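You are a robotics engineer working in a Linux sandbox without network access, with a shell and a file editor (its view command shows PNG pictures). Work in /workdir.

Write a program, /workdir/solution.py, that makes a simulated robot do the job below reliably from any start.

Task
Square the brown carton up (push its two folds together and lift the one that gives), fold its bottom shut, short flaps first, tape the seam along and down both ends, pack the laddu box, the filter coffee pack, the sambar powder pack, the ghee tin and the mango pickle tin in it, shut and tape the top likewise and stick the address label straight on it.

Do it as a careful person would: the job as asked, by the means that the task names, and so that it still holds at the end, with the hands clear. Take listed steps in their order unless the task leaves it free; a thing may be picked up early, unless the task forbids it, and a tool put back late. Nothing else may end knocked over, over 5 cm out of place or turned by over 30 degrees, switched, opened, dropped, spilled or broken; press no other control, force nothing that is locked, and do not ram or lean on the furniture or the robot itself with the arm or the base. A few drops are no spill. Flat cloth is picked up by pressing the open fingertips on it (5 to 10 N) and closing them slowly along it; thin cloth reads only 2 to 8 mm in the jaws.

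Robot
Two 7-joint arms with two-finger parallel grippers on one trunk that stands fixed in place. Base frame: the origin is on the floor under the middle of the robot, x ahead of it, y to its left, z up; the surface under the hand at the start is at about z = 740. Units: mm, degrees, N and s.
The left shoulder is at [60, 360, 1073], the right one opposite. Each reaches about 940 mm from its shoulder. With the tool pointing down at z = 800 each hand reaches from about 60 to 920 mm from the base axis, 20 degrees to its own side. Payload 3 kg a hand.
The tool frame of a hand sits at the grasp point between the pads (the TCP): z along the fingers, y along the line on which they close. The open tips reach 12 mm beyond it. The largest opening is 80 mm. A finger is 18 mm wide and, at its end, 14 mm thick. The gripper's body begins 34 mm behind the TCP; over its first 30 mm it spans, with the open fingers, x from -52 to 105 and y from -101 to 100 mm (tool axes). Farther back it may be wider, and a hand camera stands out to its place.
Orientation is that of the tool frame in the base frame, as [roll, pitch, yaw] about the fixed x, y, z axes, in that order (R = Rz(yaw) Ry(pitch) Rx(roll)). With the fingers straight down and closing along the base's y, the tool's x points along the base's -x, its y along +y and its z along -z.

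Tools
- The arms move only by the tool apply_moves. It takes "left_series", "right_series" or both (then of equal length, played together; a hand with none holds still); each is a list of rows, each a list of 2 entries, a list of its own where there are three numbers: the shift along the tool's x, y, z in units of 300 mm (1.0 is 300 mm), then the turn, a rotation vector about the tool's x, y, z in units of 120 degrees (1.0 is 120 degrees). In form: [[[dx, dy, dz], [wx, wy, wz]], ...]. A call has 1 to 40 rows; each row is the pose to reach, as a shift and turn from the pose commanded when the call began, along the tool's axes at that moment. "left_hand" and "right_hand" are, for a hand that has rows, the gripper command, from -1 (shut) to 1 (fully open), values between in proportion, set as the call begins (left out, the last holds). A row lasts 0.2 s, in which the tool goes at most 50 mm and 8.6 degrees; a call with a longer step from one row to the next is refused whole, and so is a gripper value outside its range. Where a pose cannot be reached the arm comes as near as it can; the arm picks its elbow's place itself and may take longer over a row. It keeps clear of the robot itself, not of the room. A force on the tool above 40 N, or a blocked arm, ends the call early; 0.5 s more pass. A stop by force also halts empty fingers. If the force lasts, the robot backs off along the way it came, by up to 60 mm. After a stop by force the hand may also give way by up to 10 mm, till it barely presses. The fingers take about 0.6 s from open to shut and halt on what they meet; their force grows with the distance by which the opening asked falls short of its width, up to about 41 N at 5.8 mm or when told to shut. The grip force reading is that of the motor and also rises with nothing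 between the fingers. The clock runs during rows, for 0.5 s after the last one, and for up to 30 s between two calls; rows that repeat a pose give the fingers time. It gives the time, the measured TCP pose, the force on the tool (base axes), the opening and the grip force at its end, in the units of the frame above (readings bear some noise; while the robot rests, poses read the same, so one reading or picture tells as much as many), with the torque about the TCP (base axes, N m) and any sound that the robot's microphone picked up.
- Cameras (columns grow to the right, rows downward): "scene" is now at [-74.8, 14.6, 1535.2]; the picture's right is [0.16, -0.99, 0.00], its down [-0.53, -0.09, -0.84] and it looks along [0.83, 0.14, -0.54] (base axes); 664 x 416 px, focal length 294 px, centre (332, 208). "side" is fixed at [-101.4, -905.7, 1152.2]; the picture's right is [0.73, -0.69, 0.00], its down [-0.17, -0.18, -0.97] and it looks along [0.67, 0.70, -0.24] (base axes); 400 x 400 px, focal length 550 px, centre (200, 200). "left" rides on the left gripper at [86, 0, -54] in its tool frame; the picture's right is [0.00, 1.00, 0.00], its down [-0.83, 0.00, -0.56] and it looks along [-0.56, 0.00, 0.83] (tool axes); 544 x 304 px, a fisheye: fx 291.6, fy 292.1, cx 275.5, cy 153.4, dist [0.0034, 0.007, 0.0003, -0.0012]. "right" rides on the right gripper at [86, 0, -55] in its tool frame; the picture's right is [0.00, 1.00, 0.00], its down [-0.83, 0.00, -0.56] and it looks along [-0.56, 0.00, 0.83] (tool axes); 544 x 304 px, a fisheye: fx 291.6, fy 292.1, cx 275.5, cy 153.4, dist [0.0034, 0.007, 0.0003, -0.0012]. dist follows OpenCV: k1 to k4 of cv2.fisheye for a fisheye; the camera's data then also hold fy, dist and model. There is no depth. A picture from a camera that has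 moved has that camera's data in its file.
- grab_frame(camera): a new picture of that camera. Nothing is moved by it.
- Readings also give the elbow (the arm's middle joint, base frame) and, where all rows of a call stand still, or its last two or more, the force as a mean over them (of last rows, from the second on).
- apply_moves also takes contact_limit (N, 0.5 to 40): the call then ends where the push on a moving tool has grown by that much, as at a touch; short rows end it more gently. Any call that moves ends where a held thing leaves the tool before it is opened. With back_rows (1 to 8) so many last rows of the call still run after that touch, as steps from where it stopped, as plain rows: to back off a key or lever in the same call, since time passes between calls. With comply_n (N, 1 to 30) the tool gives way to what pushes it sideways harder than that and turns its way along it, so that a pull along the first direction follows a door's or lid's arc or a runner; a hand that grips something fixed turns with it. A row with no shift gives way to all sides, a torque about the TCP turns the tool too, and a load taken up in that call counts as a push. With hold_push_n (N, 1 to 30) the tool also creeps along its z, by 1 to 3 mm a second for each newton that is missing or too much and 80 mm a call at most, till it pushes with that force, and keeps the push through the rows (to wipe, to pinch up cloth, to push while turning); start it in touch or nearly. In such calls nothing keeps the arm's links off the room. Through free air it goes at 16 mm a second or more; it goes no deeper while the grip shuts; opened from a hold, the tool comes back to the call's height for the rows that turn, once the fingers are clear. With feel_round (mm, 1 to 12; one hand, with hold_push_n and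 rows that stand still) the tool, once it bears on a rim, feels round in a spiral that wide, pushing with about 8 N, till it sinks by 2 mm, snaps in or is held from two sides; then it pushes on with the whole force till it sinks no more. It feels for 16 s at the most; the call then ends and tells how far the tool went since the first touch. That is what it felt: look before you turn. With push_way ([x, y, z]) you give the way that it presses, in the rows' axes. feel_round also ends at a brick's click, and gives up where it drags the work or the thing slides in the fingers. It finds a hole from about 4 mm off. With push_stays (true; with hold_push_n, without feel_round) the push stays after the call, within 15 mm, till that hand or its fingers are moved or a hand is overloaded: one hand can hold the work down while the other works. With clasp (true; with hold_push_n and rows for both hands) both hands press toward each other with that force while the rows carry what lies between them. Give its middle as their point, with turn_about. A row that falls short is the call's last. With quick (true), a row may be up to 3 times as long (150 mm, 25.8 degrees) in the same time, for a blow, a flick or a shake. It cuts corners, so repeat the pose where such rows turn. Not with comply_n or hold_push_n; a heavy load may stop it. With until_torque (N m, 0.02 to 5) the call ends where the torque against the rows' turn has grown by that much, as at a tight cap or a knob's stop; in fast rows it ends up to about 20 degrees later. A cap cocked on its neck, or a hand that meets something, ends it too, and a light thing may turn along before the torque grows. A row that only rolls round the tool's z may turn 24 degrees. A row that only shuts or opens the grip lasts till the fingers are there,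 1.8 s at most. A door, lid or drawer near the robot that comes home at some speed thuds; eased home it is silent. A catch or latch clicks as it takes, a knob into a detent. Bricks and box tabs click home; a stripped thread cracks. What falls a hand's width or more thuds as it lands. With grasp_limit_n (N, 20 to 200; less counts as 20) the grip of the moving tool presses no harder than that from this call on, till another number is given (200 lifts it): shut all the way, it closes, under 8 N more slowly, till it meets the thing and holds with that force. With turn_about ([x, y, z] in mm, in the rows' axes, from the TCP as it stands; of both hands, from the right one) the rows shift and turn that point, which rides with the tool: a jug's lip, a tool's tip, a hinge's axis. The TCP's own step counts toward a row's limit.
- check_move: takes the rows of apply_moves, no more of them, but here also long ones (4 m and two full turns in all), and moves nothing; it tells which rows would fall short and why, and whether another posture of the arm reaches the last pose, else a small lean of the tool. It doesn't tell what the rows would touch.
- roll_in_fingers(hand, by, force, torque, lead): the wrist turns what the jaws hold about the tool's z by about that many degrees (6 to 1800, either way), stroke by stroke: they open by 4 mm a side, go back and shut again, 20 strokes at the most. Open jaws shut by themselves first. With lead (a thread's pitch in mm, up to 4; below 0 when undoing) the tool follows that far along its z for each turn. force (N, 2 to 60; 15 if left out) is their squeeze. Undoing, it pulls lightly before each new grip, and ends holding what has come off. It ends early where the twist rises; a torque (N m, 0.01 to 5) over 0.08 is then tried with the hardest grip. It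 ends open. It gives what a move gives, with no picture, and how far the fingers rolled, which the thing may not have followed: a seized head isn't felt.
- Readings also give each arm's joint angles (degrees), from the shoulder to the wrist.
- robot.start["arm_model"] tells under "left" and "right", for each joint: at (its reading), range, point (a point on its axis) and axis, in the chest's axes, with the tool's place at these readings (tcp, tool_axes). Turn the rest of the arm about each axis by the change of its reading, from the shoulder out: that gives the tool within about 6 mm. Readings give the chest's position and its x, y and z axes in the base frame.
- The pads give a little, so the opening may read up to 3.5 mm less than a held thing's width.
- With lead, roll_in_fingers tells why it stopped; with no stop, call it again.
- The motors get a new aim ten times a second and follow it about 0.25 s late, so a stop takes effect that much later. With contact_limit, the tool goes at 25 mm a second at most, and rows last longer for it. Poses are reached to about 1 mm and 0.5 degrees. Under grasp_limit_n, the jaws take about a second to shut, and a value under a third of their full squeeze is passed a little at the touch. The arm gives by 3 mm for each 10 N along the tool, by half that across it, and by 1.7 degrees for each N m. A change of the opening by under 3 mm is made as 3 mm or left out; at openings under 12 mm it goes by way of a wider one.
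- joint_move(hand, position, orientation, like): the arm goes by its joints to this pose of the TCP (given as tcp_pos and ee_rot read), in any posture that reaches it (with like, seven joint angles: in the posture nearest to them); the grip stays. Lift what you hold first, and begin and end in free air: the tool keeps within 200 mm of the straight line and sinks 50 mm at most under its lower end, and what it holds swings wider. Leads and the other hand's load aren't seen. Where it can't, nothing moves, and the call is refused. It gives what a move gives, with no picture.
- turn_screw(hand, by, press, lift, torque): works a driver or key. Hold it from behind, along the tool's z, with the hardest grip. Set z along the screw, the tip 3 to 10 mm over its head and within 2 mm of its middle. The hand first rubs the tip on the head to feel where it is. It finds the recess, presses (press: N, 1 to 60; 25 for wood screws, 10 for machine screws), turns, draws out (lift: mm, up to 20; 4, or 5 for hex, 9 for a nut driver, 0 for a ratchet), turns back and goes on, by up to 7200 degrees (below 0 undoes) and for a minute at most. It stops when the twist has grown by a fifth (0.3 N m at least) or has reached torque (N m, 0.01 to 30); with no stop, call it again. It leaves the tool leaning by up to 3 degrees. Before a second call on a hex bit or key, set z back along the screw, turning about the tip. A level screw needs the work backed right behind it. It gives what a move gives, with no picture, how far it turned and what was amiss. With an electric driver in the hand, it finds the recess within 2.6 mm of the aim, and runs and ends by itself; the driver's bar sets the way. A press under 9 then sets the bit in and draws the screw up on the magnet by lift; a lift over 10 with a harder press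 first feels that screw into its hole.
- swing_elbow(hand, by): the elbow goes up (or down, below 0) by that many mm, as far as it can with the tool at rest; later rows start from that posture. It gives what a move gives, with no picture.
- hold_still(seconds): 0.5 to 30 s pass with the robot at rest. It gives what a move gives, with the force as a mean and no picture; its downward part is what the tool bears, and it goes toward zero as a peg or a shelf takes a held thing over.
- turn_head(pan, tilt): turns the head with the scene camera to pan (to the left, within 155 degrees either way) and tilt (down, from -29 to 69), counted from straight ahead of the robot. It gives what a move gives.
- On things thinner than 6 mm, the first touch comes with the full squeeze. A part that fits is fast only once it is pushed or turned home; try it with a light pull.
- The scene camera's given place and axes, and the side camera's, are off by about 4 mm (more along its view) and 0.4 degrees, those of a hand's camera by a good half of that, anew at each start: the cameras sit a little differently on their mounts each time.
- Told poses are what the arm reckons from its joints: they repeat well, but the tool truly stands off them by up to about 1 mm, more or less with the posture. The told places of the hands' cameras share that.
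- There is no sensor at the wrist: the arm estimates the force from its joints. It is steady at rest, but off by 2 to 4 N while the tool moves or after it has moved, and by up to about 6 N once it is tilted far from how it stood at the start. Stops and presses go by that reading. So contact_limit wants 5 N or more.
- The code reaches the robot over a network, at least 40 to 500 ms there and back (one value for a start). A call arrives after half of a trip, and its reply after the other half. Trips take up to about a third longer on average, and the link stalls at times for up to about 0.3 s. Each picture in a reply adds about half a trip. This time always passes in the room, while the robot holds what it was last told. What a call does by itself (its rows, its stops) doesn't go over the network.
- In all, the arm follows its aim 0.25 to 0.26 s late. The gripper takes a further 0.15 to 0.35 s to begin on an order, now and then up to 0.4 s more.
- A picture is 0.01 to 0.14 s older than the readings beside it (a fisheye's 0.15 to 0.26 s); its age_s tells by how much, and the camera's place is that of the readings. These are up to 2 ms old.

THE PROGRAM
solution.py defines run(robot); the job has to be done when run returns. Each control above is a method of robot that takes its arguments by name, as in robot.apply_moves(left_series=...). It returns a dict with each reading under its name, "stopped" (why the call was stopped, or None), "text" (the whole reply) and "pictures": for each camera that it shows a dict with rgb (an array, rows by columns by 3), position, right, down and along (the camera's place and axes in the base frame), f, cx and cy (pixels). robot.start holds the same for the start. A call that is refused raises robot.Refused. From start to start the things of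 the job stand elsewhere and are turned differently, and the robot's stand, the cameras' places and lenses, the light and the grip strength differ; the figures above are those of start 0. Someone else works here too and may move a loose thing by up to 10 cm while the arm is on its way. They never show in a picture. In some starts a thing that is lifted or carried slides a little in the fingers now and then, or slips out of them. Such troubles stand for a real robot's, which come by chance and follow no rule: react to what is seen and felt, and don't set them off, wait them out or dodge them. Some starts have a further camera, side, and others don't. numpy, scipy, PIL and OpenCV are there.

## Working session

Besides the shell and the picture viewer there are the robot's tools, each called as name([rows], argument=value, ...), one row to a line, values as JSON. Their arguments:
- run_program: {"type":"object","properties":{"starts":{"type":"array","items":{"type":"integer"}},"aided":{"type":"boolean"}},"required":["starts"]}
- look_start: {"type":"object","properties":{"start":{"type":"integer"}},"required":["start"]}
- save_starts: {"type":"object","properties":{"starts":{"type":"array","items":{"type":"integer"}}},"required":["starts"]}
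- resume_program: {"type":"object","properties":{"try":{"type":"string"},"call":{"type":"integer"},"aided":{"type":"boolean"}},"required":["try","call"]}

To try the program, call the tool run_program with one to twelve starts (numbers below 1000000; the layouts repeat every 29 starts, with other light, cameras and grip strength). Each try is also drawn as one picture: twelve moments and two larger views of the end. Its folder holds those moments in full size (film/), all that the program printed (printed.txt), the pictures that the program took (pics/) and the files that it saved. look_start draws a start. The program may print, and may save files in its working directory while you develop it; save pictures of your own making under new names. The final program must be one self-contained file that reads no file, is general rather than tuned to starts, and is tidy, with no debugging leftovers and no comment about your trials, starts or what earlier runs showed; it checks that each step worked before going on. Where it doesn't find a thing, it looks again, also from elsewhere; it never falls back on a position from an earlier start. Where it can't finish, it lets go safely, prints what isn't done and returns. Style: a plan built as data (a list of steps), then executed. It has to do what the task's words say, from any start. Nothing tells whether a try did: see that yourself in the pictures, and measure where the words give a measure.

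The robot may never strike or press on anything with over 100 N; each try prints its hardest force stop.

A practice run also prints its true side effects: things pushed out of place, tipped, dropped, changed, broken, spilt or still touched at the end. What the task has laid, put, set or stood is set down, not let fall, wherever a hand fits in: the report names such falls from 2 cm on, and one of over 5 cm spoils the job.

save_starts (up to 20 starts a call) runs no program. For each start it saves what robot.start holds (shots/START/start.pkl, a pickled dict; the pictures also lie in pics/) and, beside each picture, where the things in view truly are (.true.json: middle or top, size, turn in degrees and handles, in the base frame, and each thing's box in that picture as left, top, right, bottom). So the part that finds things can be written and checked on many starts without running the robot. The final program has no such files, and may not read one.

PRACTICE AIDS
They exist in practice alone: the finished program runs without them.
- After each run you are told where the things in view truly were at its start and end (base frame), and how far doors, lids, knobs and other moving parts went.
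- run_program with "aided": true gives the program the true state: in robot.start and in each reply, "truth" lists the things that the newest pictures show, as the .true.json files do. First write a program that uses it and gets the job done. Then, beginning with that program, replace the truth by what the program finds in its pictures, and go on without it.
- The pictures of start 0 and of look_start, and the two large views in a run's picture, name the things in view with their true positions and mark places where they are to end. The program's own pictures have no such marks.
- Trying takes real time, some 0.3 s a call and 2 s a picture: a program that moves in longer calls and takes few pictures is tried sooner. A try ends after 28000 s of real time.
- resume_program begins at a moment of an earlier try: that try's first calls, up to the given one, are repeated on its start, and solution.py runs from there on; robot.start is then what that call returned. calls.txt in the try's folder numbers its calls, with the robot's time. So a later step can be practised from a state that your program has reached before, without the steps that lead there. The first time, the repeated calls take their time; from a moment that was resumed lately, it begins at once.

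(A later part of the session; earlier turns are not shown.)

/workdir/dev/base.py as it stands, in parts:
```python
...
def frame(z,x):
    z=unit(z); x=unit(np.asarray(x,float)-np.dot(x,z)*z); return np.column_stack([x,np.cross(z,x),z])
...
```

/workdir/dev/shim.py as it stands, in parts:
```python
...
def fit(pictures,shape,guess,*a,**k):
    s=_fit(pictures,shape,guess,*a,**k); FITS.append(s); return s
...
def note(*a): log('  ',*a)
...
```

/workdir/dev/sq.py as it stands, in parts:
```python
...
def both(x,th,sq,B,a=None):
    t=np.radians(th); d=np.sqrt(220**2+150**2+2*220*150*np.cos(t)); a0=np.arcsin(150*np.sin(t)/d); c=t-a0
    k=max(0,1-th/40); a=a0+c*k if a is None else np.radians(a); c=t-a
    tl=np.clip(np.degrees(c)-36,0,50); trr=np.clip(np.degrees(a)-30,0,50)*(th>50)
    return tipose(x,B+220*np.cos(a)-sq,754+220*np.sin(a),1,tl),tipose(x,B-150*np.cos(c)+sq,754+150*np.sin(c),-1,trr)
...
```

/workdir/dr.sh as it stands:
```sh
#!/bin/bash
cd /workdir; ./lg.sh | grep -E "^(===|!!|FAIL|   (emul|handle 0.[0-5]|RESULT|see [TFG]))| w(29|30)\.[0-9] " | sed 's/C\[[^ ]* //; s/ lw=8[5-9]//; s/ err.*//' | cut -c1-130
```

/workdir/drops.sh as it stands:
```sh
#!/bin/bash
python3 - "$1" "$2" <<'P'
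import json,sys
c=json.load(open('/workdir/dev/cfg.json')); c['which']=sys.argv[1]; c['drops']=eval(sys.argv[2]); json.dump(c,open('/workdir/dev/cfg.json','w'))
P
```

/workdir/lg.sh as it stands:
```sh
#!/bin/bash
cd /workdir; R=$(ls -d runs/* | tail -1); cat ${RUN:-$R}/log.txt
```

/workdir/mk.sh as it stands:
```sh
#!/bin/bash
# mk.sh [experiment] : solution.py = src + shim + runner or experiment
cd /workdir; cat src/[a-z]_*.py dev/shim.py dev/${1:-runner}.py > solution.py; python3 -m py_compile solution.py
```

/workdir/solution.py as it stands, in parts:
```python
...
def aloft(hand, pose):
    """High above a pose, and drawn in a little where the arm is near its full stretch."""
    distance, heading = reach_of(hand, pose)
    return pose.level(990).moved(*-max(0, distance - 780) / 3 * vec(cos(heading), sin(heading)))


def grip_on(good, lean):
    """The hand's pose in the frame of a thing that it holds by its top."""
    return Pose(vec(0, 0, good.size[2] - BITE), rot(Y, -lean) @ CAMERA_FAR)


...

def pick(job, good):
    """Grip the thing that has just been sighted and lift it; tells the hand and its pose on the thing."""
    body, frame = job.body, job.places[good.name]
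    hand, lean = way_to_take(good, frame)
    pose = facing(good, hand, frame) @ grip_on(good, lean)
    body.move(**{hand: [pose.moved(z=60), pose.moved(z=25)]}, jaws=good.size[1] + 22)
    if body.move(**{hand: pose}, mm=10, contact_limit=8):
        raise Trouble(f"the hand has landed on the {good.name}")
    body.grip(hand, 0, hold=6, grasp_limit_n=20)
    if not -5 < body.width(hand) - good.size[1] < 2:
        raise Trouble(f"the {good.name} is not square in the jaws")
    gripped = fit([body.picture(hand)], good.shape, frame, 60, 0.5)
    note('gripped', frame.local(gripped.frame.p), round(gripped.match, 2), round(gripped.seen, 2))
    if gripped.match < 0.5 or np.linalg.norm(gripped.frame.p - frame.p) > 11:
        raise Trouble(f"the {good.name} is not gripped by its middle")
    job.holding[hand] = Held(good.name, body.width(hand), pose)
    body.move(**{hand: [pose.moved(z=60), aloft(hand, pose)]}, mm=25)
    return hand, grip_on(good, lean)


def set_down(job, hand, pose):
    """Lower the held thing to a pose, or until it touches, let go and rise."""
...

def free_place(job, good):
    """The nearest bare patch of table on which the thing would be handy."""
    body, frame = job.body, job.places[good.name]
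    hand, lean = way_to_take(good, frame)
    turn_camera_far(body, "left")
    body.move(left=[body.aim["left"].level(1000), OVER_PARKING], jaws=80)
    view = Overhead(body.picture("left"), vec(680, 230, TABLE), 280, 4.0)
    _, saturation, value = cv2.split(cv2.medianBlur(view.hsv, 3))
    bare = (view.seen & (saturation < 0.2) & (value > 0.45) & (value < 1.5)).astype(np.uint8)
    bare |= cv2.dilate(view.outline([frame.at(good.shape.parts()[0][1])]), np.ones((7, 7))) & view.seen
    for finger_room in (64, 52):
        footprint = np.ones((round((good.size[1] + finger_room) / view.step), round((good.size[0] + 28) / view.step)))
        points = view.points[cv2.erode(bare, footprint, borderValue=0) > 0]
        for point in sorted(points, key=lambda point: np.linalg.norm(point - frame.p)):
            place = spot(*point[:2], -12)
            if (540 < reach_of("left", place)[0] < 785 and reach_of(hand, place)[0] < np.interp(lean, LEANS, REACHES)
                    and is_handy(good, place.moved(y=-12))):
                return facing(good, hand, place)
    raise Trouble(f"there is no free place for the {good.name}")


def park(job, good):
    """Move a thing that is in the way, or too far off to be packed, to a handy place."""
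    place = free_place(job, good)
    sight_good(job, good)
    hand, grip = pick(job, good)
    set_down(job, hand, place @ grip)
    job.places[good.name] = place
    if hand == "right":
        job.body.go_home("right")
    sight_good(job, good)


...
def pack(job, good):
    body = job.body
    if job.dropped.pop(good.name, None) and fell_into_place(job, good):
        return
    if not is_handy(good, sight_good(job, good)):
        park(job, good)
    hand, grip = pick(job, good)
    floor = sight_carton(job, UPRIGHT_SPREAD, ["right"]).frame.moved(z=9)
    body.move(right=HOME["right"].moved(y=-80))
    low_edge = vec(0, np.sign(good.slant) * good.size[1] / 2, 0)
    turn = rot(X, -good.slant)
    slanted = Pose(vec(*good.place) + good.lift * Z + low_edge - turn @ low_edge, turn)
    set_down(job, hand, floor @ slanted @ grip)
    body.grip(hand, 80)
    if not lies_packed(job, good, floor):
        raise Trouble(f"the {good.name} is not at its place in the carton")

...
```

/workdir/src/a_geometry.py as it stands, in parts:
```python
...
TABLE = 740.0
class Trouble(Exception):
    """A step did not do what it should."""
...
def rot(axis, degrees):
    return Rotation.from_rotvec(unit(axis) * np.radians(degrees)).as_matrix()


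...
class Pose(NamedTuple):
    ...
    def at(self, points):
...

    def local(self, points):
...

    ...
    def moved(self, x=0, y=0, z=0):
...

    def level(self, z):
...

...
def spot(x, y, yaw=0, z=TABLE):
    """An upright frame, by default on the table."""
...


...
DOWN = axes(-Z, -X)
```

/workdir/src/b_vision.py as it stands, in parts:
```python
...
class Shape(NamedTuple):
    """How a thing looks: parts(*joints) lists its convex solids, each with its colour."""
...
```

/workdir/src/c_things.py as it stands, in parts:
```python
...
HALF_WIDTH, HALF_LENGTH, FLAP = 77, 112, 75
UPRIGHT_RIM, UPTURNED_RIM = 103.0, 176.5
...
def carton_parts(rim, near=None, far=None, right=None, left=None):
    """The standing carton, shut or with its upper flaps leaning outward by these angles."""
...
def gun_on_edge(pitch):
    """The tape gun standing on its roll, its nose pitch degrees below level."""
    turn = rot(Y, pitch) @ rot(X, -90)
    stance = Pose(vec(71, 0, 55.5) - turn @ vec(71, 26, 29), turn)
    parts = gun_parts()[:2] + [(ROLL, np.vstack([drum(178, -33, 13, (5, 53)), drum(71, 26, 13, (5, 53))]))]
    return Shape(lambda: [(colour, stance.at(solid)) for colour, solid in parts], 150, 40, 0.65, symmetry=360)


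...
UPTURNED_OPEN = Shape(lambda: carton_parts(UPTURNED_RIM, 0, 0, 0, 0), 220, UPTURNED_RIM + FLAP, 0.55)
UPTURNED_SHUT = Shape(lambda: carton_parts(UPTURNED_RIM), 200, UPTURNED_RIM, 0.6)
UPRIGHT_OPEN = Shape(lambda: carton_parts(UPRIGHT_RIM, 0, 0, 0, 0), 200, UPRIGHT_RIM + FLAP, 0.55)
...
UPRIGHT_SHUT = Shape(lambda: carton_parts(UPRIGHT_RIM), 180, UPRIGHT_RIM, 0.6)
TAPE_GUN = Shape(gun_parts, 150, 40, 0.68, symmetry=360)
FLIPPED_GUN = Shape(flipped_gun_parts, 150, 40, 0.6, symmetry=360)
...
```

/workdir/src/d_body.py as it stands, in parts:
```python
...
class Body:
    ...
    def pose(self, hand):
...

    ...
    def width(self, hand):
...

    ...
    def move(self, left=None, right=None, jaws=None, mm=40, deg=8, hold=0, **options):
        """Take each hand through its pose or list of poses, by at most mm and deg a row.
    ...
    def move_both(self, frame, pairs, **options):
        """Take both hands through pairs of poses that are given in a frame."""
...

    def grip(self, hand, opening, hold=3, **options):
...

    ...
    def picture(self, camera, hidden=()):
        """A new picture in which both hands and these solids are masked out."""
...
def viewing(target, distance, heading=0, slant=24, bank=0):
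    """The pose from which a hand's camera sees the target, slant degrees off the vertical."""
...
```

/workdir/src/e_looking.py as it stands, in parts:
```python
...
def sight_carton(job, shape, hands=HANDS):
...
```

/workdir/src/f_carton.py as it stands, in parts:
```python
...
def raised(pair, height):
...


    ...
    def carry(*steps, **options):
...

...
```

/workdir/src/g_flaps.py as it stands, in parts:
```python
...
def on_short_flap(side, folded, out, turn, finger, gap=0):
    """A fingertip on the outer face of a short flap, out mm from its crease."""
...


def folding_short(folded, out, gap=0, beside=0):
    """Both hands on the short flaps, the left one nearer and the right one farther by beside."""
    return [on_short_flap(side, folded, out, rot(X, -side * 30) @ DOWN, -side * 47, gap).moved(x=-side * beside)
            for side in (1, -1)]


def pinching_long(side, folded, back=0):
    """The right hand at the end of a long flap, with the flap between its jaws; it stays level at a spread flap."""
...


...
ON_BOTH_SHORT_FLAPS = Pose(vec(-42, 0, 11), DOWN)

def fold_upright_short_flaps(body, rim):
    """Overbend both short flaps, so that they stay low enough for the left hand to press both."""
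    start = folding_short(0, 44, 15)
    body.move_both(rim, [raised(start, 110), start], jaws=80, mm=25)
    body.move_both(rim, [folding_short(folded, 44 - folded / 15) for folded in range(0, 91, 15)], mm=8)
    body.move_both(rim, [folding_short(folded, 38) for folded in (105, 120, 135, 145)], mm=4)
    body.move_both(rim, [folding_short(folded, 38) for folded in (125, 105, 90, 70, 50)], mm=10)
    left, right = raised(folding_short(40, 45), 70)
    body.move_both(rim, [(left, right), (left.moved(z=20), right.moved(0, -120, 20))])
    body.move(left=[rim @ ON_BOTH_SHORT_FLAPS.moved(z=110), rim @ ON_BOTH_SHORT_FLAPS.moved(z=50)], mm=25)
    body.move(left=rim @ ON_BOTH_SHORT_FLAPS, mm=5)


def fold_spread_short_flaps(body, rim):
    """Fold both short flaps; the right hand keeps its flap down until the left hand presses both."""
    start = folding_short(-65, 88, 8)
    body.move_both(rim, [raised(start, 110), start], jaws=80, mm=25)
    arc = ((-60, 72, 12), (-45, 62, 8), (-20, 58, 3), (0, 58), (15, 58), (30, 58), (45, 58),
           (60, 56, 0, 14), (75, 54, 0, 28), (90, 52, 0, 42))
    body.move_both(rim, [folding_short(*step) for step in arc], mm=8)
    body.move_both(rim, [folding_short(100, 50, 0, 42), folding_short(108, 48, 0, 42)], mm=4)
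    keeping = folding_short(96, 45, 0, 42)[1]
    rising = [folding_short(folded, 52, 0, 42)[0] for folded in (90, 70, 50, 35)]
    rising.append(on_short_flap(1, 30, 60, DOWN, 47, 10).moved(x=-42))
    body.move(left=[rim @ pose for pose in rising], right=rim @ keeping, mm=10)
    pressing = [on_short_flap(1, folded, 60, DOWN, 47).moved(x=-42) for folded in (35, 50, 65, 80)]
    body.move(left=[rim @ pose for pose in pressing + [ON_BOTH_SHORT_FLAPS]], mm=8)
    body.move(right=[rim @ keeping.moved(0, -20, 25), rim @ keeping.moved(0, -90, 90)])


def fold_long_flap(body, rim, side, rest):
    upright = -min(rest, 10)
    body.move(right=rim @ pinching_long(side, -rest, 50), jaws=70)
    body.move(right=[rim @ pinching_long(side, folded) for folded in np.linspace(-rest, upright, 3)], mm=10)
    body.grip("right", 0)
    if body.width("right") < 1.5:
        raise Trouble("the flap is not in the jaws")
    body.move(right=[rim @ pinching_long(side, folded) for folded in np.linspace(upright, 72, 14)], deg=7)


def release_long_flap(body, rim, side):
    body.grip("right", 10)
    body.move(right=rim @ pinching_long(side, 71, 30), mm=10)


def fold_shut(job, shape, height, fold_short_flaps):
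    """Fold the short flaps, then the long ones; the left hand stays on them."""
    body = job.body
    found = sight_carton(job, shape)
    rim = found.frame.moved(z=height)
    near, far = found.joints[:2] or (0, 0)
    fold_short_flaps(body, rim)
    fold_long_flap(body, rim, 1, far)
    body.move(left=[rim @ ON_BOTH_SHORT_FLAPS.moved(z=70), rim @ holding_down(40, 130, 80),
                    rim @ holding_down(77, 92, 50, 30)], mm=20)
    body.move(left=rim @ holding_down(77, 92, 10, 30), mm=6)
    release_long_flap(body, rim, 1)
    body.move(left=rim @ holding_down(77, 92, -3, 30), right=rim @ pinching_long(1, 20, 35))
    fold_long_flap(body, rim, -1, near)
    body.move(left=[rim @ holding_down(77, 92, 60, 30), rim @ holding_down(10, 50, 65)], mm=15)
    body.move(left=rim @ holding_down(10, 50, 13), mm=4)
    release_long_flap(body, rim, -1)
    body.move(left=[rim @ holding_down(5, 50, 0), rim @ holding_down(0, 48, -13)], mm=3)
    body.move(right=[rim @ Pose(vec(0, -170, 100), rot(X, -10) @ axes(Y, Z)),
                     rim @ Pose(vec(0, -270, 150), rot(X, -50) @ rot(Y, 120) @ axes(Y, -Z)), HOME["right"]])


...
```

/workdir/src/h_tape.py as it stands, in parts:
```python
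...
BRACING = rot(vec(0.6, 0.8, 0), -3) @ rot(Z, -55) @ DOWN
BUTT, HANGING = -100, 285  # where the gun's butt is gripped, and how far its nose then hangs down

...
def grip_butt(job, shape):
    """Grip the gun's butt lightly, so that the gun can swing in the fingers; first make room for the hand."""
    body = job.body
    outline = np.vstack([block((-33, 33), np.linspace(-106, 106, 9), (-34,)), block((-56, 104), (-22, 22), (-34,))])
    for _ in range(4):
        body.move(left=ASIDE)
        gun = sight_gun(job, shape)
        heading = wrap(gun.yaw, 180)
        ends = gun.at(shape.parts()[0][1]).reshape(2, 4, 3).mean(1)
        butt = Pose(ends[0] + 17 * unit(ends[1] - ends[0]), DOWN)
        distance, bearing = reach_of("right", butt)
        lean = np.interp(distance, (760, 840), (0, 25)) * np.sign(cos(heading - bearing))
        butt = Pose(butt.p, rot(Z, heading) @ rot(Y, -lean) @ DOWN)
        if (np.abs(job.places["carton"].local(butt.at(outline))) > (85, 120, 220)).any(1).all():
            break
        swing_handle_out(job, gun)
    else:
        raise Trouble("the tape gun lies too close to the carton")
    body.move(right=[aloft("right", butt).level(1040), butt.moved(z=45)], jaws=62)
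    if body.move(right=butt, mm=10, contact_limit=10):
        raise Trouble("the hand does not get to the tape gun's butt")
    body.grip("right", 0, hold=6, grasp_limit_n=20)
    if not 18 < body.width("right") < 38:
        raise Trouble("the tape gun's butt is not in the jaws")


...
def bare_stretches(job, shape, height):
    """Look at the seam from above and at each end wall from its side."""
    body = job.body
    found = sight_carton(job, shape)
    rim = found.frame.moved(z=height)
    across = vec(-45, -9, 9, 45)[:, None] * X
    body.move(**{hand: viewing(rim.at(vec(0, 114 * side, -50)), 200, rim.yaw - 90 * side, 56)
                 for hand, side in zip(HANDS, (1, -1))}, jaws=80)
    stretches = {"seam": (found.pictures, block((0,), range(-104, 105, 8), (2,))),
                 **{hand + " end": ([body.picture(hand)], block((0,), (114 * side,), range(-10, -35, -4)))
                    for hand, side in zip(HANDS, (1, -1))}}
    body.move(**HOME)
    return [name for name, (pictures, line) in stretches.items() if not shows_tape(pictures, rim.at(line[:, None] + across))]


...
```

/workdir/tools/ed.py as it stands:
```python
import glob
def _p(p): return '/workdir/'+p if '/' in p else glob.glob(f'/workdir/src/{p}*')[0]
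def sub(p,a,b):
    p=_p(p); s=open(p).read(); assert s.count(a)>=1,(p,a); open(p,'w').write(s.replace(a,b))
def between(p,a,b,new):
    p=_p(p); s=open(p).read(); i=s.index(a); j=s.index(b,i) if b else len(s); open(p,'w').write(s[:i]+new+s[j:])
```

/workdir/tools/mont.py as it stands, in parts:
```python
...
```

resume_program(try="091_start92", call=158, aided=true)

```text
start 92: the program ran to its end; ended at 823 s after 242 calls; force stops 0; side effects: none; picture: runs/106_start92/film.png
truly, at the start (base frame, mm): brown carton middle [678.0, -94.0, 742.0], turned -96.0 degrees; laddu box middle [629.0, 221.0, 757.0], turned -1.0 degrees; brown carton inside top [634.0, -90.0, 818.0], turned -96.0 degrees; filter coffee pack middle [651.0, 107.0, 758.0], turned 5.0 degrees; sambar powder pack middle [868.0, 180.0, 755.0], turned 28.0 degrees; ghee tin middle [756.0, 130.0, 760.0], turned -103.0 degrees; mango pickle tin middle [889.0, 64.0, 760.0], turned -63.0 degrees; address label middle [914.0, -191.0, 815.0], turned -107.0 degrees; brown carton back bottom flap middle [574.0, -234.0, 751.0], turned to 0.0 degrees (shut 90.0, open 0.0); brown carton right bottom flap middle [575.0, -270.0, 744.0], turned to -0.0 degrees (shut 90.0, open 0.0); brown carton back wall middle [663.0, -243.0, 751.0], turned to 178.0 degrees (shut 90.0, open 0.0); brown carton back top flap middle [751.0, -252.0, 751.0], turned to 0.0 degrees (shut 90.0, open 0.0); brown carton front bottom flap middle [590.0, -85.0, 742.0], turned to 0.0 degrees (shut 90.0, open 0.0); brown carton left bottom flap middle [597.0, -51.0, 748.0], turned to 0.0 degrees (shut 90.0, open 0.0); brown carton left wall middle [681.0, -59.0, 748.0], turned to 2.0 degrees (shut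 90.0, open 0.0); brown carton front top flap middle [766.0, -103.0, 742.0], turned to 0.0 degrees (shut 90.0, open 0.0)
truly, at the end (base frame, mm): brown carton middle [584.0, -250.0, 866.0], turned -93.0 degrees; laddu box middle [629.0, 221.0, 757.0], turned 0.0 degrees; brown carton inside top [661.0, -254.0, 911.0], turned -93.0 degrees; filter coffee pack middle [641.0, 151.0, 758.0], turned 26.0 degrees; sambar powder pack middle [782.0, 218.0, 755.0], turned -12.0 degrees; ghee tin middle [756.0, 130.0, 760.0], turned -103.0 degrees; mango pickle tin middle [793.0, 319.0, 760.0], turned -46.0 degrees; address label middle [914.0, -191.0, 815.0], turned -107.0 degrees; brown carton right bottom flap middle [658.0, -330.0, 913.0], turned to 90.0 degrees (shut 90.0, open 0.0); brown carton right wall middle [655.0, -368.0, 866.0], turned to 88.4 degrees (shut 90.0, open 0.0); brown carton front bottom flap middle [622.0, -252.0, 917.0], turned to 90.3 degrees (shut 90.0, open 0.0); brown carton back bottom flap middle [699.0, -261.0, 917.0], turned to 90.3 degrees (shut 90.0, open 0.0); brown carton back wall middle [737.0, -263.0, 866.0], turned to 91.6 degrees (shut 90.0, open 0.0); brown carton left bottom flap middle [664.0, -183.0, 913.0], turned to 90.0 degrees (shut 90.0, open 0.0); brown carton right top flap middle [654.0, -368.0, 782.0], turned to 0.1 degrees (shut 90.0, open 0.0); red tape gun middle [665.0, -61.0, 827.0], turned 79.0 degrees
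truly, parts that move: brown carton back bottom flap turns from 90 (shut) to 0 (open) degrees: 0 at the start, 0 to 90.3 on the way, 90.3 at the end; brown carton right bottom flap turns from 90 (shut) to 0 (open) degrees: -0 at the start, -0 to 90 on the way, 90 at the end; brown carton back wall turns from 90 (shut) to 0 (open) degrees: 178 at the start, 91.6 to 178 on the way, 91.6 at the end; brown carton back top flap turns from 90 (shut) to 0 (open) degrees: 0 at the start, 0 to 1.5 on the way, 1.5 at the end; brown carton front bottom flap turns from 90 (shut) to 0 (open) degrees: 0 at the start, 0 to 90.3 on the way, 90.3 at the end; brown carton left bottom flap turns from 90 (shut) to 0 (open) degrees: 0 at the start, 0 to 90 on the way, 90 at the end; brown carton left wall turns from 90 (shut) to 0 (open) degrees: 2 at the start, 2 to 88.4 on the way, 88.4 at the end; brown carton front top flap turns from 90 (shut) to 0 (open) degrees: 0 at the start, 0 to 1.3 on the way, 1.3 at the end
Trouble in 'tape the bottom': the arm stopped: stopped in row 6 (right hand): the held thing left the tool; the commanded pose is now the measured one
Trouble in 'tape the bottom': the tape gun is not to be seen at its place
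```

```bash
cd /workdir; ./dr.sh
```

```text
=== DROP ['slid', 50, -190]
   see TAPE_GUN [733,-478] -7.3  m0.85 s0.98  
!! the arm stopped: stopped in row 2 (right hand): the held thing left the tool; the commanded pose is now the measured one
   emulated 27.0
   see FLIPPED_GUN [688,-612] 103.8  m0.89 s1.00
   see TAPE_GUN [748,-478] -7.3  m0.85 s0.99  
   RESULT True None
=== DROP ['slid', 90, 230]
   see TAPE_GUN [729,-476] -7.1  m0.85 s0.98  
   handle 0.0040291757
   emulated slid False
!! emulated
   emulated 22.0
   handle 0.0
   see TAPE_GUN [726,-473] -6.6  m0.85 s0.99  
   RESULT True None
=== DROP ['slid', 15, -190]
   see TAPE_GUN [726,-473] -7.1  m0.85 s0.98  
   handle 0.3187137
   emulated slid True
!! emulated
   emulated 22.0
   handle 0.31826288
   RESULT True None
=== DROP [230, -45]
   see TAPE_GUN [749,-475] -6.5  m0.86 s1.00  
#342 R[681,21,1047] F[-4,1,2] w30.1 | fil[641,151,758]26 red[688,-20,834]89t84  heard: thud
   emulated 0.0
   see GUN_ON_NOSE [660,-90] 78.7  m0.81 s1.00
!! Trouble in 'tape the bottom': the arm stopped: stopped in row 6 (right hand): the held thing left the tool; the commanded pose 
   see GUN_ON_NOSE NONE [('[933,314]', 0.0, np.float64(0.0)), ('[652,-107]', 0.51, np.float64(1.0))]
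!! Trouble in 'tape the bottom': the tape gun is not to be seen at its place
   RESULT False ([665.0, -61.0, 827.0], 79.0, 90)
```

```bash
cd /workdir; ./lg.sh | sed -n '/see GUN_ON_NOSE \[660/,$p' | sed 's/ lw=8[5-9]//; s/ err.*//' | cut -c1-170 | head -6; d=runs/106_start92; python3 tools/mont.py /tmp/m.png 2 1 $(ls $d/*right.png | tail -3 | head -1) $(ls $d/*side.png | tail -1)
```

```text
   see GUN_ON_NOSE [660,-90] 78.7  m0.81 s1.00
#367 R[652,-130,973] w61.9 | C[584,-250,866]-3 
#368 R[652,-130,927] | C[584,-250,866]-3 
#369 R[652,-130,927] w34.0 g17 | C[584,-250,866]-3 
#370 R[652,-131,1003] e[162,284,-72]/0 q[11,19,12,104,-4,58,-55] | C[584,-250,866]-3 red[665,-61,827]79t90 stopped in row 6 (right hand): the held thing left the tool; th
!! Trouble in 'tape the bottom': the arm stopped: stopped in row 6 (right hand): the held thing left the tool; the commanded pose is now the measured one
```

View /tmp/m.png

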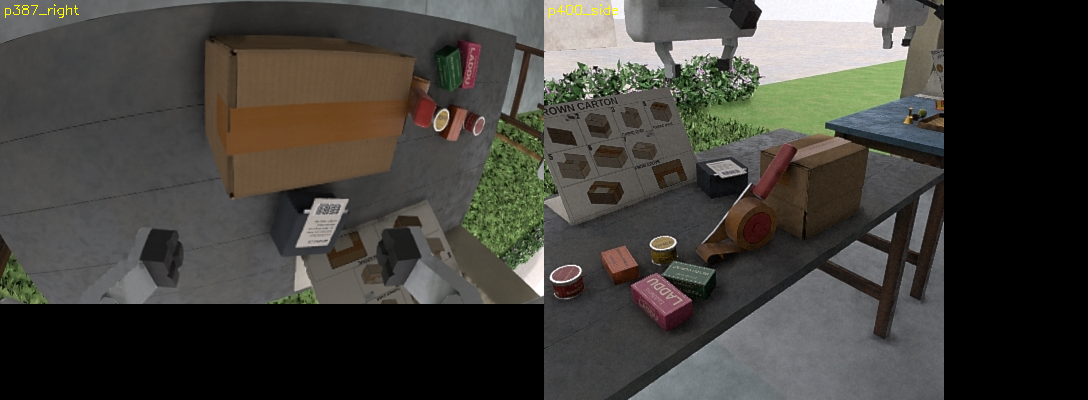

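```bash
cd /workdir; sed -i 's/for colour, solid in parts\], 150, 40, 0.65, /for colour, solid in parts], 150, 40, 0.5, /' src/c_things.py; sed -i 's/BUTT, HANGING = -100, 285/BUTT, HANGING = -97, 282/; s/ends\[0\] + 17 \* unit/ends[0] + 20 * unit/' src/h_tape.py; ./drops.sh bottom "[(-150,-45),('flip',700,-420,60),(200,-45),(0,45)]"; ./mk.sh exp
```

```text
(no output)
```

resume_program(try="091_start92", call=158, aided=true)

```text
start 92: the program ran to its end; ended at 887 s after 259 calls; force stops 0; side effects: none; picture: runs/107_start92/film.png
truly, at the start (base frame, mm): brown carton middle [678.0, -94.0, 742.0], turned -96.0 degrees; laddu box middle [629.0, 221.0, 757.0], turned -1.0 degrees; brown carton inside top [634.0, -90.0, 818.0], turned -96.0 degrees; filter coffee pack middle [651.0, 107.0, 758.0], turned 5.0 degrees; sambar powder pack middle [868.0, 180.0, 755.0], turned 28.0 degrees; ghee tin middle [756.0, 130.0, 760.0], turned -103.0 degrees; mango pickle tin middle [889.0, 64.0, 760.0], turned -63.0 degrees; address label middle [914.0, -191.0, 815.0], turned -107.0 degrees; brown carton back bottom flap middle [574.0, -234.0, 751.0], turned to 0.0 degrees (shut 90.0, open 0.0); brown carton right bottom flap middle [575.0, -270.0, 744.0], turned to -0.0 degrees (shut 90.0, open 0.0); brown carton back wall middle [663.0, -243.0, 751.0], turned to 178.0 degrees (shut 90.0, open 0.0); brown carton back top flap middle [751.0, -252.0, 751.0], turned to 0.0 degrees (shut 90.0, open 0.0); brown carton front bottom flap middle [590.0, -85.0, 742.0], turned to 0.0 degrees (shut 90.0, open 0.0); brown carton left bottom flap middle [597.0, -51.0, 748.0], turned to 0.0 degrees (shut 90.0, open 0.0); brown carton left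 wall middle [681.0, -59.0, 748.0], turned to 2.0 degrees (shut 90.0, open 0.0); brown carton front top flap middle [766.0, -103.0, 742.0], turned to 0.0 degrees (shut 90.0, open 0.0)
truly, at the end (base frame, mm): brown carton middle [567.0, 127.0, 866.0], turned -78.0 degrees; laddu box middle [611.0, 327.0, 757.0], turned 10.0 degrees; brown carton inside top [642.0, 143.0, 911.0], turned -78.0 degrees; filter coffee pack middle [630.0, 278.0, 758.0], turned 10.0 degrees; sambar powder pack middle [782.0, 218.0, 755.0], turned -12.0 degrees; ghee tin middle [756.0, 130.0, 760.0], turned -103.0 degrees; mango pickle tin middle [793.0, 319.0, 760.0], turned -46.0 degrees; address label middle [914.0, -191.0, 815.0], turned -107.0 degrees; brown carton front bottom flap middle [604.0, 135.0, 917.0], turned to 90.3 degrees (shut 90.0, open 0.0); brown carton back bottom flap middle [681.0, 147.0, 917.0], turned to 90.3 degrees (shut 90.0, open 0.0); brown carton right bottom flap middle [658.0, 69.0, 913.0], turned to 90.0 degrees (shut 90.0, open 0.0); brown carton left bottom flap middle [627.0, 213.0, 913.0], turned to 90.0 degrees (shut 90.0, open 0.0); brown carton right wall middle [665.0, 31.0, 866.0], turned to 88.4 degrees (shut 90.0, open 0.0); brown carton back wall middle [718.0, 154.0, 866.0], turned to 91.6 degrees (shut 90.0, open 0.0); brown carton left wall middle [620.0, 250.0, 866.0], turned to 88.4 degrees (shut 90.0, open 0.0); brown carton front top flap middle [567.0, 128.0, 778.0], turned to 0.8 degrees (shut 90.0, open 0.0)
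truly, parts that move: brown carton back bottom flap turns from 90 (shut) to 0 (open) degrees: 0 at the start, 0 to 90.3 on the way, 90.3 at the end; brown carton right bottom flap turns from 90 (shut) to 0 (open) degrees: -0 at the start, -0 to 90 on the way, 90 at the end; brown carton back wall turns from 90 (shut) to 0 (open) degrees: 178 at the start, 91.6 to 178 on the way, 91.6 at the end; brown carton back top flap turns from 90 (shut) to 0 (open) degrees: 0 at the start, 0 to 1.5 on the way, 1.3 at the end; brown carton front bottom flap turns from 90 (shut) to 0 (open) degrees: 0 at the start, 0 to 90.3 on the way, 90.3 at the end; brown carton left bottom flap turns from 90 (shut) to 0 (open) degrees: 0 at the start, 0 to 90 on the way, 90 at the end; brown carton left wall turns from 90 (shut) to 0 (open) degrees: 2 at the start, 2 to 88.4 on the way, 88.4 at the end; brown carton front top flap turns from 90 (shut) to 0 (open) degrees: 0 at the start, -0.1 to 1.3 on the way, 0.8 at the end
Trouble in 'tape the bottom': the tape gun lies too close to the carton
Trouble in 'tape the bottom': the hand does not get to the tape gun's butt
Trouble in 'tape the bottom': the hand does not get to the tape gun's butt
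```

```bash
cd /workdir; ./dr.sh
```

```text
=== DROP [-150, -45]
   see TAPE_GUN [732,-478] -7.2  m0.85 s0.98  
#170 R[657,-358,1048] F[-2,0,4] w29.5 |  heard: thud
   emulated 0.0
   see TAPE_GUN [648,-623] 28.0  m0.88 s0.99  
   see TAPE_GUN [738,-478] -6.9  m0.86 s0.99  
   RESULT True None
=== DROP ['flip', 700, -420, 60]
   see TAPE_GUN [728,-476] -7.1  m0.85 s0.98  
#241 R[700,-420,1040] w30.1 |  red[688,-476,769]-54  heard: thud
   emulated 0.0
   see TAPE_GUN [655,-459] -53.5  m0.88 s1.00  
   see TAPE_GUN [647,-455] -58.1  m0.72 s0.97  
   see TAPE_GUN [648,-453] -59.3  m0.71 s0.99  
   see TAPE_GUN [650,-452] -61.2  m0.72 s0.99  
!! Trouble in 'tape the bottom': the tape gun lies too close to the carton
   see TAPE_GUN [631,-502] -20.0  m0.87 s0.99  
   see TAPE_GUN [737,-475] -6.8  m0.86 s0.99  
   RESULT True None
=== DROP [200, -45]
   see TAPE_GUN [724,-474] -7.2  m0.85 s0.98  
#362 R[663,8,1050] w29.9 |  hardest press of base, trunk or arm so far: 35 N
   emulated 0.0
   see GUN_ON_BUTT [811,-341] 103.7  m0.84 s0.75
!! Trouble in 'tape the bottom': the hand does not get to the tape gun's butt
   see GUN_ON_BUTT [811,-341] 103.7  m0.84 s0.76
!! Trouble in 'tape the bottom': the hand does not get to the tape gun's butt
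   RESULT False None
```

```bash
cd /workdir; ./lg.sh | sed -n '/^#241/,/^!! Trouble/p' | grep -v "^#[0-9]* J" | sed 's/ lw=8[5-9]//; s/ err.*//' | cut -c1-150 | tail -38 | head -26; ./lg.sh | sed -n '/^#35[6-9]/,/^#363/p' | cut -c1-190
```

```text
   see UPTURNED_SHUT [665,-174] 0.5  m0.93 s1.00
#260 L[600,481,1150] | C[587,-168,866]1  hardest press of base, trunk or arm so far: 35 N
#261 R[648,-429,972] | C[587,-168,866]1   hardest press of base, trunk or arm so far: 35 N
   see TAPE_GUN [655,-459] -53.5  m0.88 s1.00  
#263 L[600,330,1150] | C[587,-168,866]1   hardest press of base, trunk or arm so far: 35 N
#264 R[636,-379,813] w0.0 g33 | C[587,-168,866]1   hardest press of base, trunk or arm so far: 35 N
#265 R[637,-379,774] | C[587,-168,866]1   hardest press of base, trunk or arm so far: 35 N
#266 R[574,-451,773] | C[587,-168,866]1  red[668,-497,769]-20  hardest press of base, trunk or arm so far: 35 N
#267 R[574,-451,1021] | C[587,-168,866]1   hardest press of base, trunk or arm so far: 35 N
#268 R[600,-340,1149] w79.6 | C[587,-168,866]1  hardest press of base, trunk or arm so far: 35 N
#269 L[600,480,1150] | C[587,-168,866]1  hardest press of base, trunk or arm so far: 35 N
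#270 R[646,-431,973] | C[587,-168,866]1   hardest press of base, trunk or arm so far: 35 N
   see TAPE_GUN [647,-455] -58.1  m0.72 s0.97  
#272 L[599,330,1150] | C[587,-168,866]1   hardest press of base, trunk or arm so far: 35 N
#273 R[634,-373,814] w0.0 g33 | C[587,-168,866]1   hardest press of base, trunk or arm so far: 35 N
#274 R[634,-374,774] | C[587,-168,866]1   hardest press of base, trunk or arm so far: 35 N
#275 R[567,-440,773] | C[587,-168,866]1   hardest press of base, trunk or arm so far: 35 N
#276 R[566,-440,1020] | C[587,-168,866]1   hardest press of base, trunk or arm so far: 35 N
#277 R[600,-340,1150] w79.6 | C[587,-168,866]1  hardest press of base, trunk or arm so far: 35 N
#278 L[600,480,1151] | C[587,-168,866]1  hardest press of base, trunk or arm so far: 35 N
#279 R[640,-425,972] | C[587,-168,866]1   hardest press of base, trunk or arm so far: 35 N
   see TAPE_GUN [648,-453] -59.3  m0.71 s0.99  
#281 L[600,330,1150] | C[587,-168,866]1   hardest press of base, trunk or arm so far: 35 N
#282 R[638,-372,813] w0.0 g33 | C[587,-168,866]1   hardest press of base, trunk or arm so far: 35 N
#283 R[638,-372,773] | C[587,-168,866]1   hardest press of base, trunk or arm so far: 35 N
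#284 R[568,-436,773] | C[587,-168,866]1   hardest press of base, trunk or arm so far: 35 N
#356 R[732,-474,769] | C[587,-168,866]1  red[764,-462,769]-7  hardest press of base, trunk or arm so far: 35 N
#357 R[733,-475,770] w22.0 g43 | C[587,-168,866]1   hardest press of base, trunk or arm so far: 35 N
   handle 0.63189036
#359 R[733,-474,794] F[2,0,-4] | C[587,-168,866]1  red[764,-460,793]-7  hardest press of base, trunk or arm so far: 35 N
#360 R[720,-472,946] | C[587,-168,866]1  red[703,-480,917]140t75  hardest press of base, trunk or arm so far: 35 N
#361 R[662,9,1050] e[0,1,3]/1 F[0,0,7] | C[567,127,866]12  lad[611,327,757]10 fil[630,278,758]10 red[686,-20,897]-63t92  hardest press of base, trunk or arm so far: 35 N
#362 R[663,8,1050] w29.9 | C[567,127,866]12 lw=88  hardest press of base, trunk or arm so far: 35 N
#363 R[663,8,1050] w0.0 g33 | C[567,127,866]12 lw=88  hardest press of base, trunk or arm so far: 35 N
```

```bash
cd /workdir; sed -i 's/TAPE_GUN = Shape(gun_parts, 150, 40, 0.68,/TAPE_GUN = Shape(gun_parts, 150, 40, 0.76,/' src/c_things.py; sed -n '/=== fold the bottom/,/^!!/p' runs/091_start100/log.txt | sed 's/ lw=8[5-9]//' | cut -c1-170; for s in 87 88 89 90 91 92 93 94 95; do sed -n '/=== fold the bottom/,/=== tape/p' runs/091_start$s/log.txt | grep -o 'C\[[^ ]*' | uniq | tr '\n' ' '; echo; done | cut -c1-200
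```

```text
=== fold the bottom shut @158 t=310 real=316
#159 L[621,-52,1181] R[620,-310,1181] | C[581,-178,866]-4  
   see UPTURNED_OPEN [659,-181] -4.1  m0.78 s1.00 err[1.  2.3] -0.1 
#162 L[672,0,938] w79.9 R[646,-362,938] w79.9 | C[581,-178,866]-4  
#163 L[668,-65,910] e[1,1,3]/1 F[1,2,5] R[652,-299,911] e[1,-3,4]/0 F[2,-7,7] | C[583,-169,866]-4 lbf=84 rbf=79 
#164 L[668,-62,874] e[0,-2,5]/0 F[2,-5,6] R[651,-301,871] F[2,1,5] | C[583,-169,866]-4 lbf=128 rbf=147 
#165 L[669,-49,927] R[650,-313,927] | C[582,-170,866]-4 lbf=67 rbf=76 
#166 L[669,-47,1026] R[641,-434,1026] | C[582,-170,866]-4 lbf=67 rbf=76 
#167 L[617,-178,978] | C[582,-170,866]-4 lbf=67 rbf=76 
#168 L[617,-178,928] | C[584,-163,866]-4 
#169 R[725,-340,975] w70.3 | C[585,-163,866]-4 
#170 R[728,-290,976] | C[585,-163,866]-4 
#171 R[728,-290,976] w3.0 g19 | C[584,-163,866]-5 
#172 R[667,-286,938] F[2,1,4] | C[580,-162,866]-5 bbf=71 ftf=4 
#173 L[743,-90,985] | C[579,-162,866]-5 bbf=71 lbf=88 
#174 L[743,-90,948] e[0,0,4]/0 F[3,1,5] | C[579,-162,867]-5 bbf=72 lbf=88 
#175 R[666,-286,937] w10.0 | C[579,-161,866]-5 bbf=72 lbf=88 
#176 R[664,-316,939] | C[579,-161,866]-5 bbf=73 lbf=88 
#177 L[744,-91,935] e[1,0,4]/0 F[4,0,6] R[704,-324,977] | C[581,-162,866]-5 bbf=86 
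#178 R[571,-329,975] w69.9 | C[581,-162,866]-5 bbf=88 
#179 R[575,-279,976] | C[581,-162,866]-5 bbf=88 
#180 R[574,-280,976] w0.0 g24 | C[582,-161,866]-5 bbf=88 
!! Trouble in 'fold the bottom shut': the flap is not in the jaws
C[581,-176,866]-5 C[582,-175,866]-4 C[581,-175,866]-4 C[582,-175,866]-4 C[581,-175,866]-5 C[576,-175,866]-5t89 C[576,-174,866]-5t89 C[575,-174,867]-5 C[576,-173,866]-5 C[578,-173,866]-5 C[580,-173,866
C[582,-177,866]-5 C[584,-179,866]-4 C[583,-177,866]-4 C[583,-182,866]-3 C[582,-182,866]-4 C[576,-182,866]-5t89 C[574,-181,866]-4t89 C[574,-181,866]-4 C[574,-181,866]-5 C[575,-181,866]-5 C[577,-181,866
C[580,-177,866]-4 C[582,-171,866]-4 C[581,-171,866]-4 C[583,-166,866]-4 C[583,-166,866]-5 C[577,-165,866]-5t89 C[577,-164,867]-5 C[576,-165,866]-5 C[577,-165,866]-5 C[578,-165,866]-5 C[580,-167,866]-4
C[582,-176,866]-3 C[583,-178,866]-3 C[582,-178,866]-3 C[581,-178,866]-4 C[576,-178,866]-4t89 C[576,-177,866]-4t89 C[576,-177,867]-4 C[576,-175,866]-5 C[576,-175,866]-4 C[578,-175,866]-4 C[580,-176,866
C[581,-176,866]-4 C[582,-176,866]-4 C[581,-175,866]-3 C[582,-176,866]-4 C[582,-175,866]-4 C[581,-175,866]-4 C[577,-175,866]-5t89 C[576,-175,866]-5t89 C[576,-175,867]-5 C[576,-174,866]-5 C[578,-174,866
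C[582,-176,866]-4 C[583,-179,866]-5 C[583,-179,866]-4 C[584,-180,866]-4 C[580,-179,866]-4t89 C[579,-179,866]-4t89 C[579,-178,867]-5 C[579,-177,866]-5 C[580,-177,867]-4 C[581,-177,866]-4 C[583,-177,866
C[581,-177,866]-4 C[583,-169,866]-4 C[582,-168,866]-4 C[582,-169,866]-4 C[583,-166,866]-4 C[584,-166,866]-4 C[583,-166,866]-5 C[575,-165,866]-5t89 C[576,-165,866]-5t89 C[576,-164,867]-5 C[576,-163,866
C[581,-177,866]-3 C[583,-169,866]-3 C[582,-169,866]-3 C[582,-170,866]-3 C[583,-165,866]-4 C[584,-165,866]-4 C[579,-165,866]-5t89 C[578,-164,866]-4t89 C[577,-164,867]-4 C[578,-163,866]-4 C[579,-163,866
C[581,-177,866]-4 C[583,-173,866]-4 C[583,-174,866]-4 C[584,-169,866]-5 C[585,-169,866]-5 C[585,-170,866]-4 C[578,-169,866]-5t89 C[579,-169,866]-5t89 C[578,-168,867]-5 C[579,-167,866]-5 C[581,-167,866
```

```bash
cd /workdir; grep -n "see UPRIGHT_SPREAD" runs/091_start87/log.txt | cut -c1-110 | tail -7; sed -n '/=== fold the top/,$p' runs/091_start87/log.txt | head -8 | cut -c1-170;  for s in 89 90 92 93 95; do sed -n '/=== fold the top/,$p' runs/091_start$s/log.txt | head -3 | tail -2 | cut -c1-150; done
```

```text
252:   see UPRIGHT_SPREAD [655,-192] -14.4 [49,54,50,52] m0.81 s0.97 err[-1.1 -5.5] 1.6 
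309:   see UPRIGHT_SPREAD [641,-223] -16.7 [48,58,48,89] m0.80 s0.95 err[-1.2 -4.1] 1.3 MOVED 34
311:   see UPRIGHT_SPREAD [640,-224] -17.1 [47,59,48,90] m0.81 s0.97 err[-2.6 -5.6] 0.9 
328:   see UPRIGHT_SPREAD [640,-223] -17.0 [47,38,49,90] m0.79 s0.96 err[-2.4 -5.3] 1.0 
345:   see UPRIGHT_SPREAD [639,-224] -16.8 [46,58,47,90] m0.81 s0.97 err[-2.9 -6.2] 1.2 
356:   see UPRIGHT_SPREAD [641,-228] -17.0 [49,38,45,88] m0.83 s0.97 err[-0.2 -8.9] 1.0 
364:   see UPRIGHT_SPREAD [659,-136] -3.0 [54,56,50,90] m0.83 s0.95 err[-1.4 -4.8] 1.0 
=== fold the top shut @378 t=758 real=872
#379 L[630,-5,1072] R[629,-264,1072] | C[738,-137,792]-4 btf=-50 ftf=-51 ltf=-90 lw=88 rtf=-52 
   see UPRIGHT_SPREAD [659,-136] -3.0 [54,56,50,90] m0.83 s0.95 err[-1.4 -4.8] 1.0 
#382 L[672,105,838] w79.6 R[647,-378,838] w80.0 | C[738,-137,792]-4 ltf=-90 lw=88 rtf=-52 
#383 L[623,-32,834] R[696,-239,835] F[-3,0,3] | C[746,-132,792]2 btf=-50 ftf=-51 ltf=-149 lw=88 rtf=86 lad[678,-178,765]3 fil[672,-92,765]3 sam[670,-101,798]3 ghe[643,-18
#384 L[623,-31,819] R[697,-240,821] e[1,2,3]/1 F[-3,1,6] | C[746,-132,792]2 ltf=-156 lw=88 rtf=102 
#385 L[620,-81,908] R[696,-246,829] F[-2,0,6] | C[745,-137,792]2 btf=-50 ftf=-51 ltf=-91 lw=88 rtf=92 lad[678,-184,765]4 fil[672,-97,765]4 sam[670,-107,798]3 ghe[643,-188
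#386 L[617,-134,855] | C[745,-137,792]2 btf=-50 lw=88 rtf=92 
#263 L[630,-5,1072] R[629,-264,1072] | C[745,-140,792]-6 btf=-51 ftf=-51 ltf=-52 lw=88 rtf=-52 
   see UPRIGHT_SPREAD [669,-134] -5.4 [55,57,55,55] m0.80 s0.97 err[ 0.5 -2.4] 0.6 
#256 L[630,-5,1073] R[630,-263,1073] | C[745,-139,792]-6 btf=-50 ftf=-51 ltf=-51 lw=88 rtf=-52 
   see UPRIGHT_SPREAD [669,-134] -6.0 [55,58,52,59] m0.80 s0.97 err[ 0.9 -2.9] -0.0 
#309 L[630,-5,1072] R[629,-264,1073] | C[752,-140,792]-6 btf=-51 ftf=-51 ltf=-52 lw=88 rtf=-52 
   see UPRIGHT_SPREAD [677,-136] -5.8 [52,52,45,52] m0.83 s0.99 err[ 1.6 -4.1] 0.2 
#248 L[629,-6,1074] R[630,-264,1074] | C[744,-140,792]-7 btf=-50 ftf=-51 ltf=-52 lw=88 rtf=-52 
   see UPRIGHT_SPREAD [668,-130] -5.6 [54,54,55,51] m0.85 s0.97 err[0.4 0.4] 1.4 
#271 L[631,-7,1073] R[630,-263,1073] | C[750,-141,792]-7 btf=-50 ftf=-51 ltf=-52 lw=88 rtf=-52 
   see UPRIGHT_SPREAD [675,-135] -6.1 [52,60,53,58] m0.84 s0.99 err[ 1.7 -3.1] 0.9 
```

```bash
cd /workdir; cat > /tmp/e.py <<'E'
exec(open('/workdir/tools/ed.py').read())
sub('c_things','UPTURNED_SHUT = ','UPTURNED_HALF_SHUT = Shape(lambda: carton_parts(UPTURNED_RIM, 0, 0, -90, -90), 220, UPTURNED_RIM, 0.5)\nUPTURNED_SHUT = ')
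sub('g_flaps','''    return [on_short_flap(side, folded, out, rot(X, -side * 30) @ DOWN, -side * 47, gap).moved(x=-side * beside)
            for side in (1, -1)]''','''    tilt = max(30, -35 - folded)
    return [on_short_flap(side, folded, out, rot(X, -side * tilt) @ DOWN, -side * 47, gap).moved(x=-side * beside)
            for side in (1, -1)]''')
sub('g_flaps','''def fold_upright_short_flaps(body, rim):
    """Overbend both short flaps, so that they stay low enough for the left hand to press both."""
''','''def fold_upright_short_flaps(body, rim):
    """Overbend both short flaps, so that the left hand can press both; tells where the light carton has slid to."""
''')
sub('g_flaps','''    body.move(left=rim @ ON_BOTH_SHORT_FLAPS, mm=5)
''','''    body.move(left=rim @ ON_BOTH_SHORT_FLAPS, mm=5)
    body.move(right=viewing(rim.at(-HALF_LENGTH * Y), 240, rim.yaw - 90, -16))
    found = fit([body.picture("right")], UPTURNED_HALF_SHUT, rim.level(TABLE))
    note('half', rim.local(found.frame.p), found.frame.yaw - rim.yaw, found.match, found.seen)
    if found.match < UPTURNED_HALF_SHUT.least_match:
        raise Trouble("the short flaps are not folded")
    return rim @ spot(0, rim.local(found.frame.p)[1], 0, 0)
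''')
between('g_flaps','def fold_spread_short_flaps(body, rim):','    body.move_both(rim, [folding_short(100, 50','''def fold_spread_short_flaps(body, rim, right_spread, left_spread):
    """Fold both short flaps; the right hand keeps its flap down until the left hand presses both."""
    lows = [min(-65, -12 - spread) if spread > 65 else -65 for spread in (left_spread, right_spread)]
    start, *under = ([folding_short(low + rise, out, gap)[hand] for hand, low in enumerate(lows)]
                     for rise, out, gap in ((0, 88, 8), (5, 72, 12), (20, 62, 8)))
    body.move_both(rim, [raised(start, 110), start], jaws=80, mm=25)
    arc = ((-20, 58, 3), (0, 58), (15, 58), (30, 58), (45, 58), (60, 56, 0, 14), (75, 54, 0, 28), (90, 52, 0, 42))
    body.move_both(rim, under + [folding_short(*step) for step in arc], mm=8)
''')
sub('g_flaps','''    lows = [min(-65, -12 - spread) if spread > 65 else -65 for spread in (left_spread, right_spread)]''','''    lows = [min(-65, -8 - spread) for spread in (left_spread, right_spread)]''')
sub('g_flaps','''rim @ keeping.moved(0, -90, 90)])
''','''rim @ keeping.moved(0, -90, 90)])
    return rim
''')
sub('g_flaps','''    body.move(right=[rim @ pinching_long(side, folded) for folded in np.linspace(-rest, upright, 3)], mm=10)
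    body.grip("right", 0)
    if body.width("right") < 1.5:
        raise Trouble("the flap is not in the jaws")
    body.move(right=[rim @ pinching_long(side, folded) for folded in np.linspace(upright, 72, 14)], deg=7)
''','''    body.move(right=[rim @ pinching_long(side, folded) for folded in np.linspace(-rest, upright, 3)], mm=10)
    for _ in range(3):
        body.grip("right", 0)
        if body.width("right") > 1.5:
            body.move(right=[rim @ pinching_long(side, folded) for folded in np.linspace(upright, 72, 14)], deg=7)
            return rim
        body.grip("right", 70)
        rim = rim @ spot(0, 14, 0, 0)
        body.move(right=rim @ pinching_long(side, upright), mm=10)
    raise Trouble("the flap is not in the jaws")
''')
sub('g_flaps','''def fold_long_flap(body, rim, side, rest):
''','''def fold_long_flap(body, rim, side, rest):
    """Pinch a long flap's end, reaching farther if the jaws miss it, and fold it; tells where the rim then is."""
''')
sub('g_flaps','''    near, far = found.joints[:2] or (0, 0)
    fold_short_flaps(body, rim)
    fold_long_flap(body, rim, 1, far)''','''    near, far = found.joints[:2] or (0, 0)
    rim = fold_short_flaps(body, found.frame.moved(z=height), *found.joints[2:])
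    rim = fold_long_flap(body, rim, 1, far)''')
sub('g_flaps','''    found = sight_carton(job, shape)
    rim = found.frame.moved(z=height)
    near, far''','''    found = sight_carton(job, shape)
    near, far''')
sub('g_flaps','''    fold_long_flap(body, rim, -1, near)''','''    rim = fold_long_flap(body, rim, -1, near)''')
E
python3 /tmp/e.py; ./res.sh 091:100 'fold the bottom' 'turn the carton'; ./mk.sh; cat res.sh | head -30
```

```text
091_start100 158 fold the bottom shut
#!/bin/bash
# res.sh run 'step words' ['stop words'] : prepare a resume; res.sh - - 'stop words' only sets the stop
cd /workdir; python3 - "$@" <<'P'
import sys,glob,json,re
exec(open('/workdir/tools/off.py').read()); exec(open('/workdir/src/z_plan.py').read()); cfg={}
if sys.argv[1]!='-':
    R=run_dir(sys.argv[1]); n,name=[l.strip().split(' ',1) for l in open(R+'/marks.txt') if sys.argv[2] in l][0]
    name=[s.name for s in PLAN if os.environ['FIRST'] in s.name][0] if 'FIRST' in os.environ else name
    cfg=dict(state=f'{R}/state_{int(n):03d}.pkl',first=name); print(R.split('/')[-1],n,name)
if len(sys.argv)>3: cfg['stop']=[s.name for s in PLAN if sys.argv[3] in s.name][0]
json.dump(cfg,open('/workdir/dev/cfg.json','w'))
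P
```

```bash
cd /workdir; cat > /tmp/e.py <<'E'
exec(open('/workdir/tools/ed.py').read())
sub('i_goods','''def pick(job, good):
    """Grip the thing that has just been sighted and lift it; tells''','''def take(job, good):
    """Grip the thing that has just been sighted; tells''')
sub('i_goods','''    body.move(**{hand: [pose.moved(z=60), aloft(hand, pose)]}, mm=25)
    return hand, grip_on(good, lean)
''','''    return hand, grip_on(good, lean)
''')
sub('i_goods','''def free_place(''','''def carry(job, hand, pose):
    origin = job.holding[hand].origin
    job.body.move(**{hand: [origin.moved(z=60), aloft(hand, origin)]}, mm=25)
    set_down(job, hand, pose)


def free_place(''')
sub('i_goods','''    hand, grip = pick(job, good)
    set_down(job, hand, place @ grip)''','''    hand, grip = take(job, good)
    carry(job, hand, place @ grip)''')
sub('i_goods','hand, grip = pick(job, good)','hand, grip = take(job, good)')
sub('i_goods','    set_down(job, hand, floor @ slanted @ grip)','    carry(job, hand, floor @ slanted @ grip)')
E
python3 /tmp/e.py; ./mk.sh
```

```text
(no output)
```

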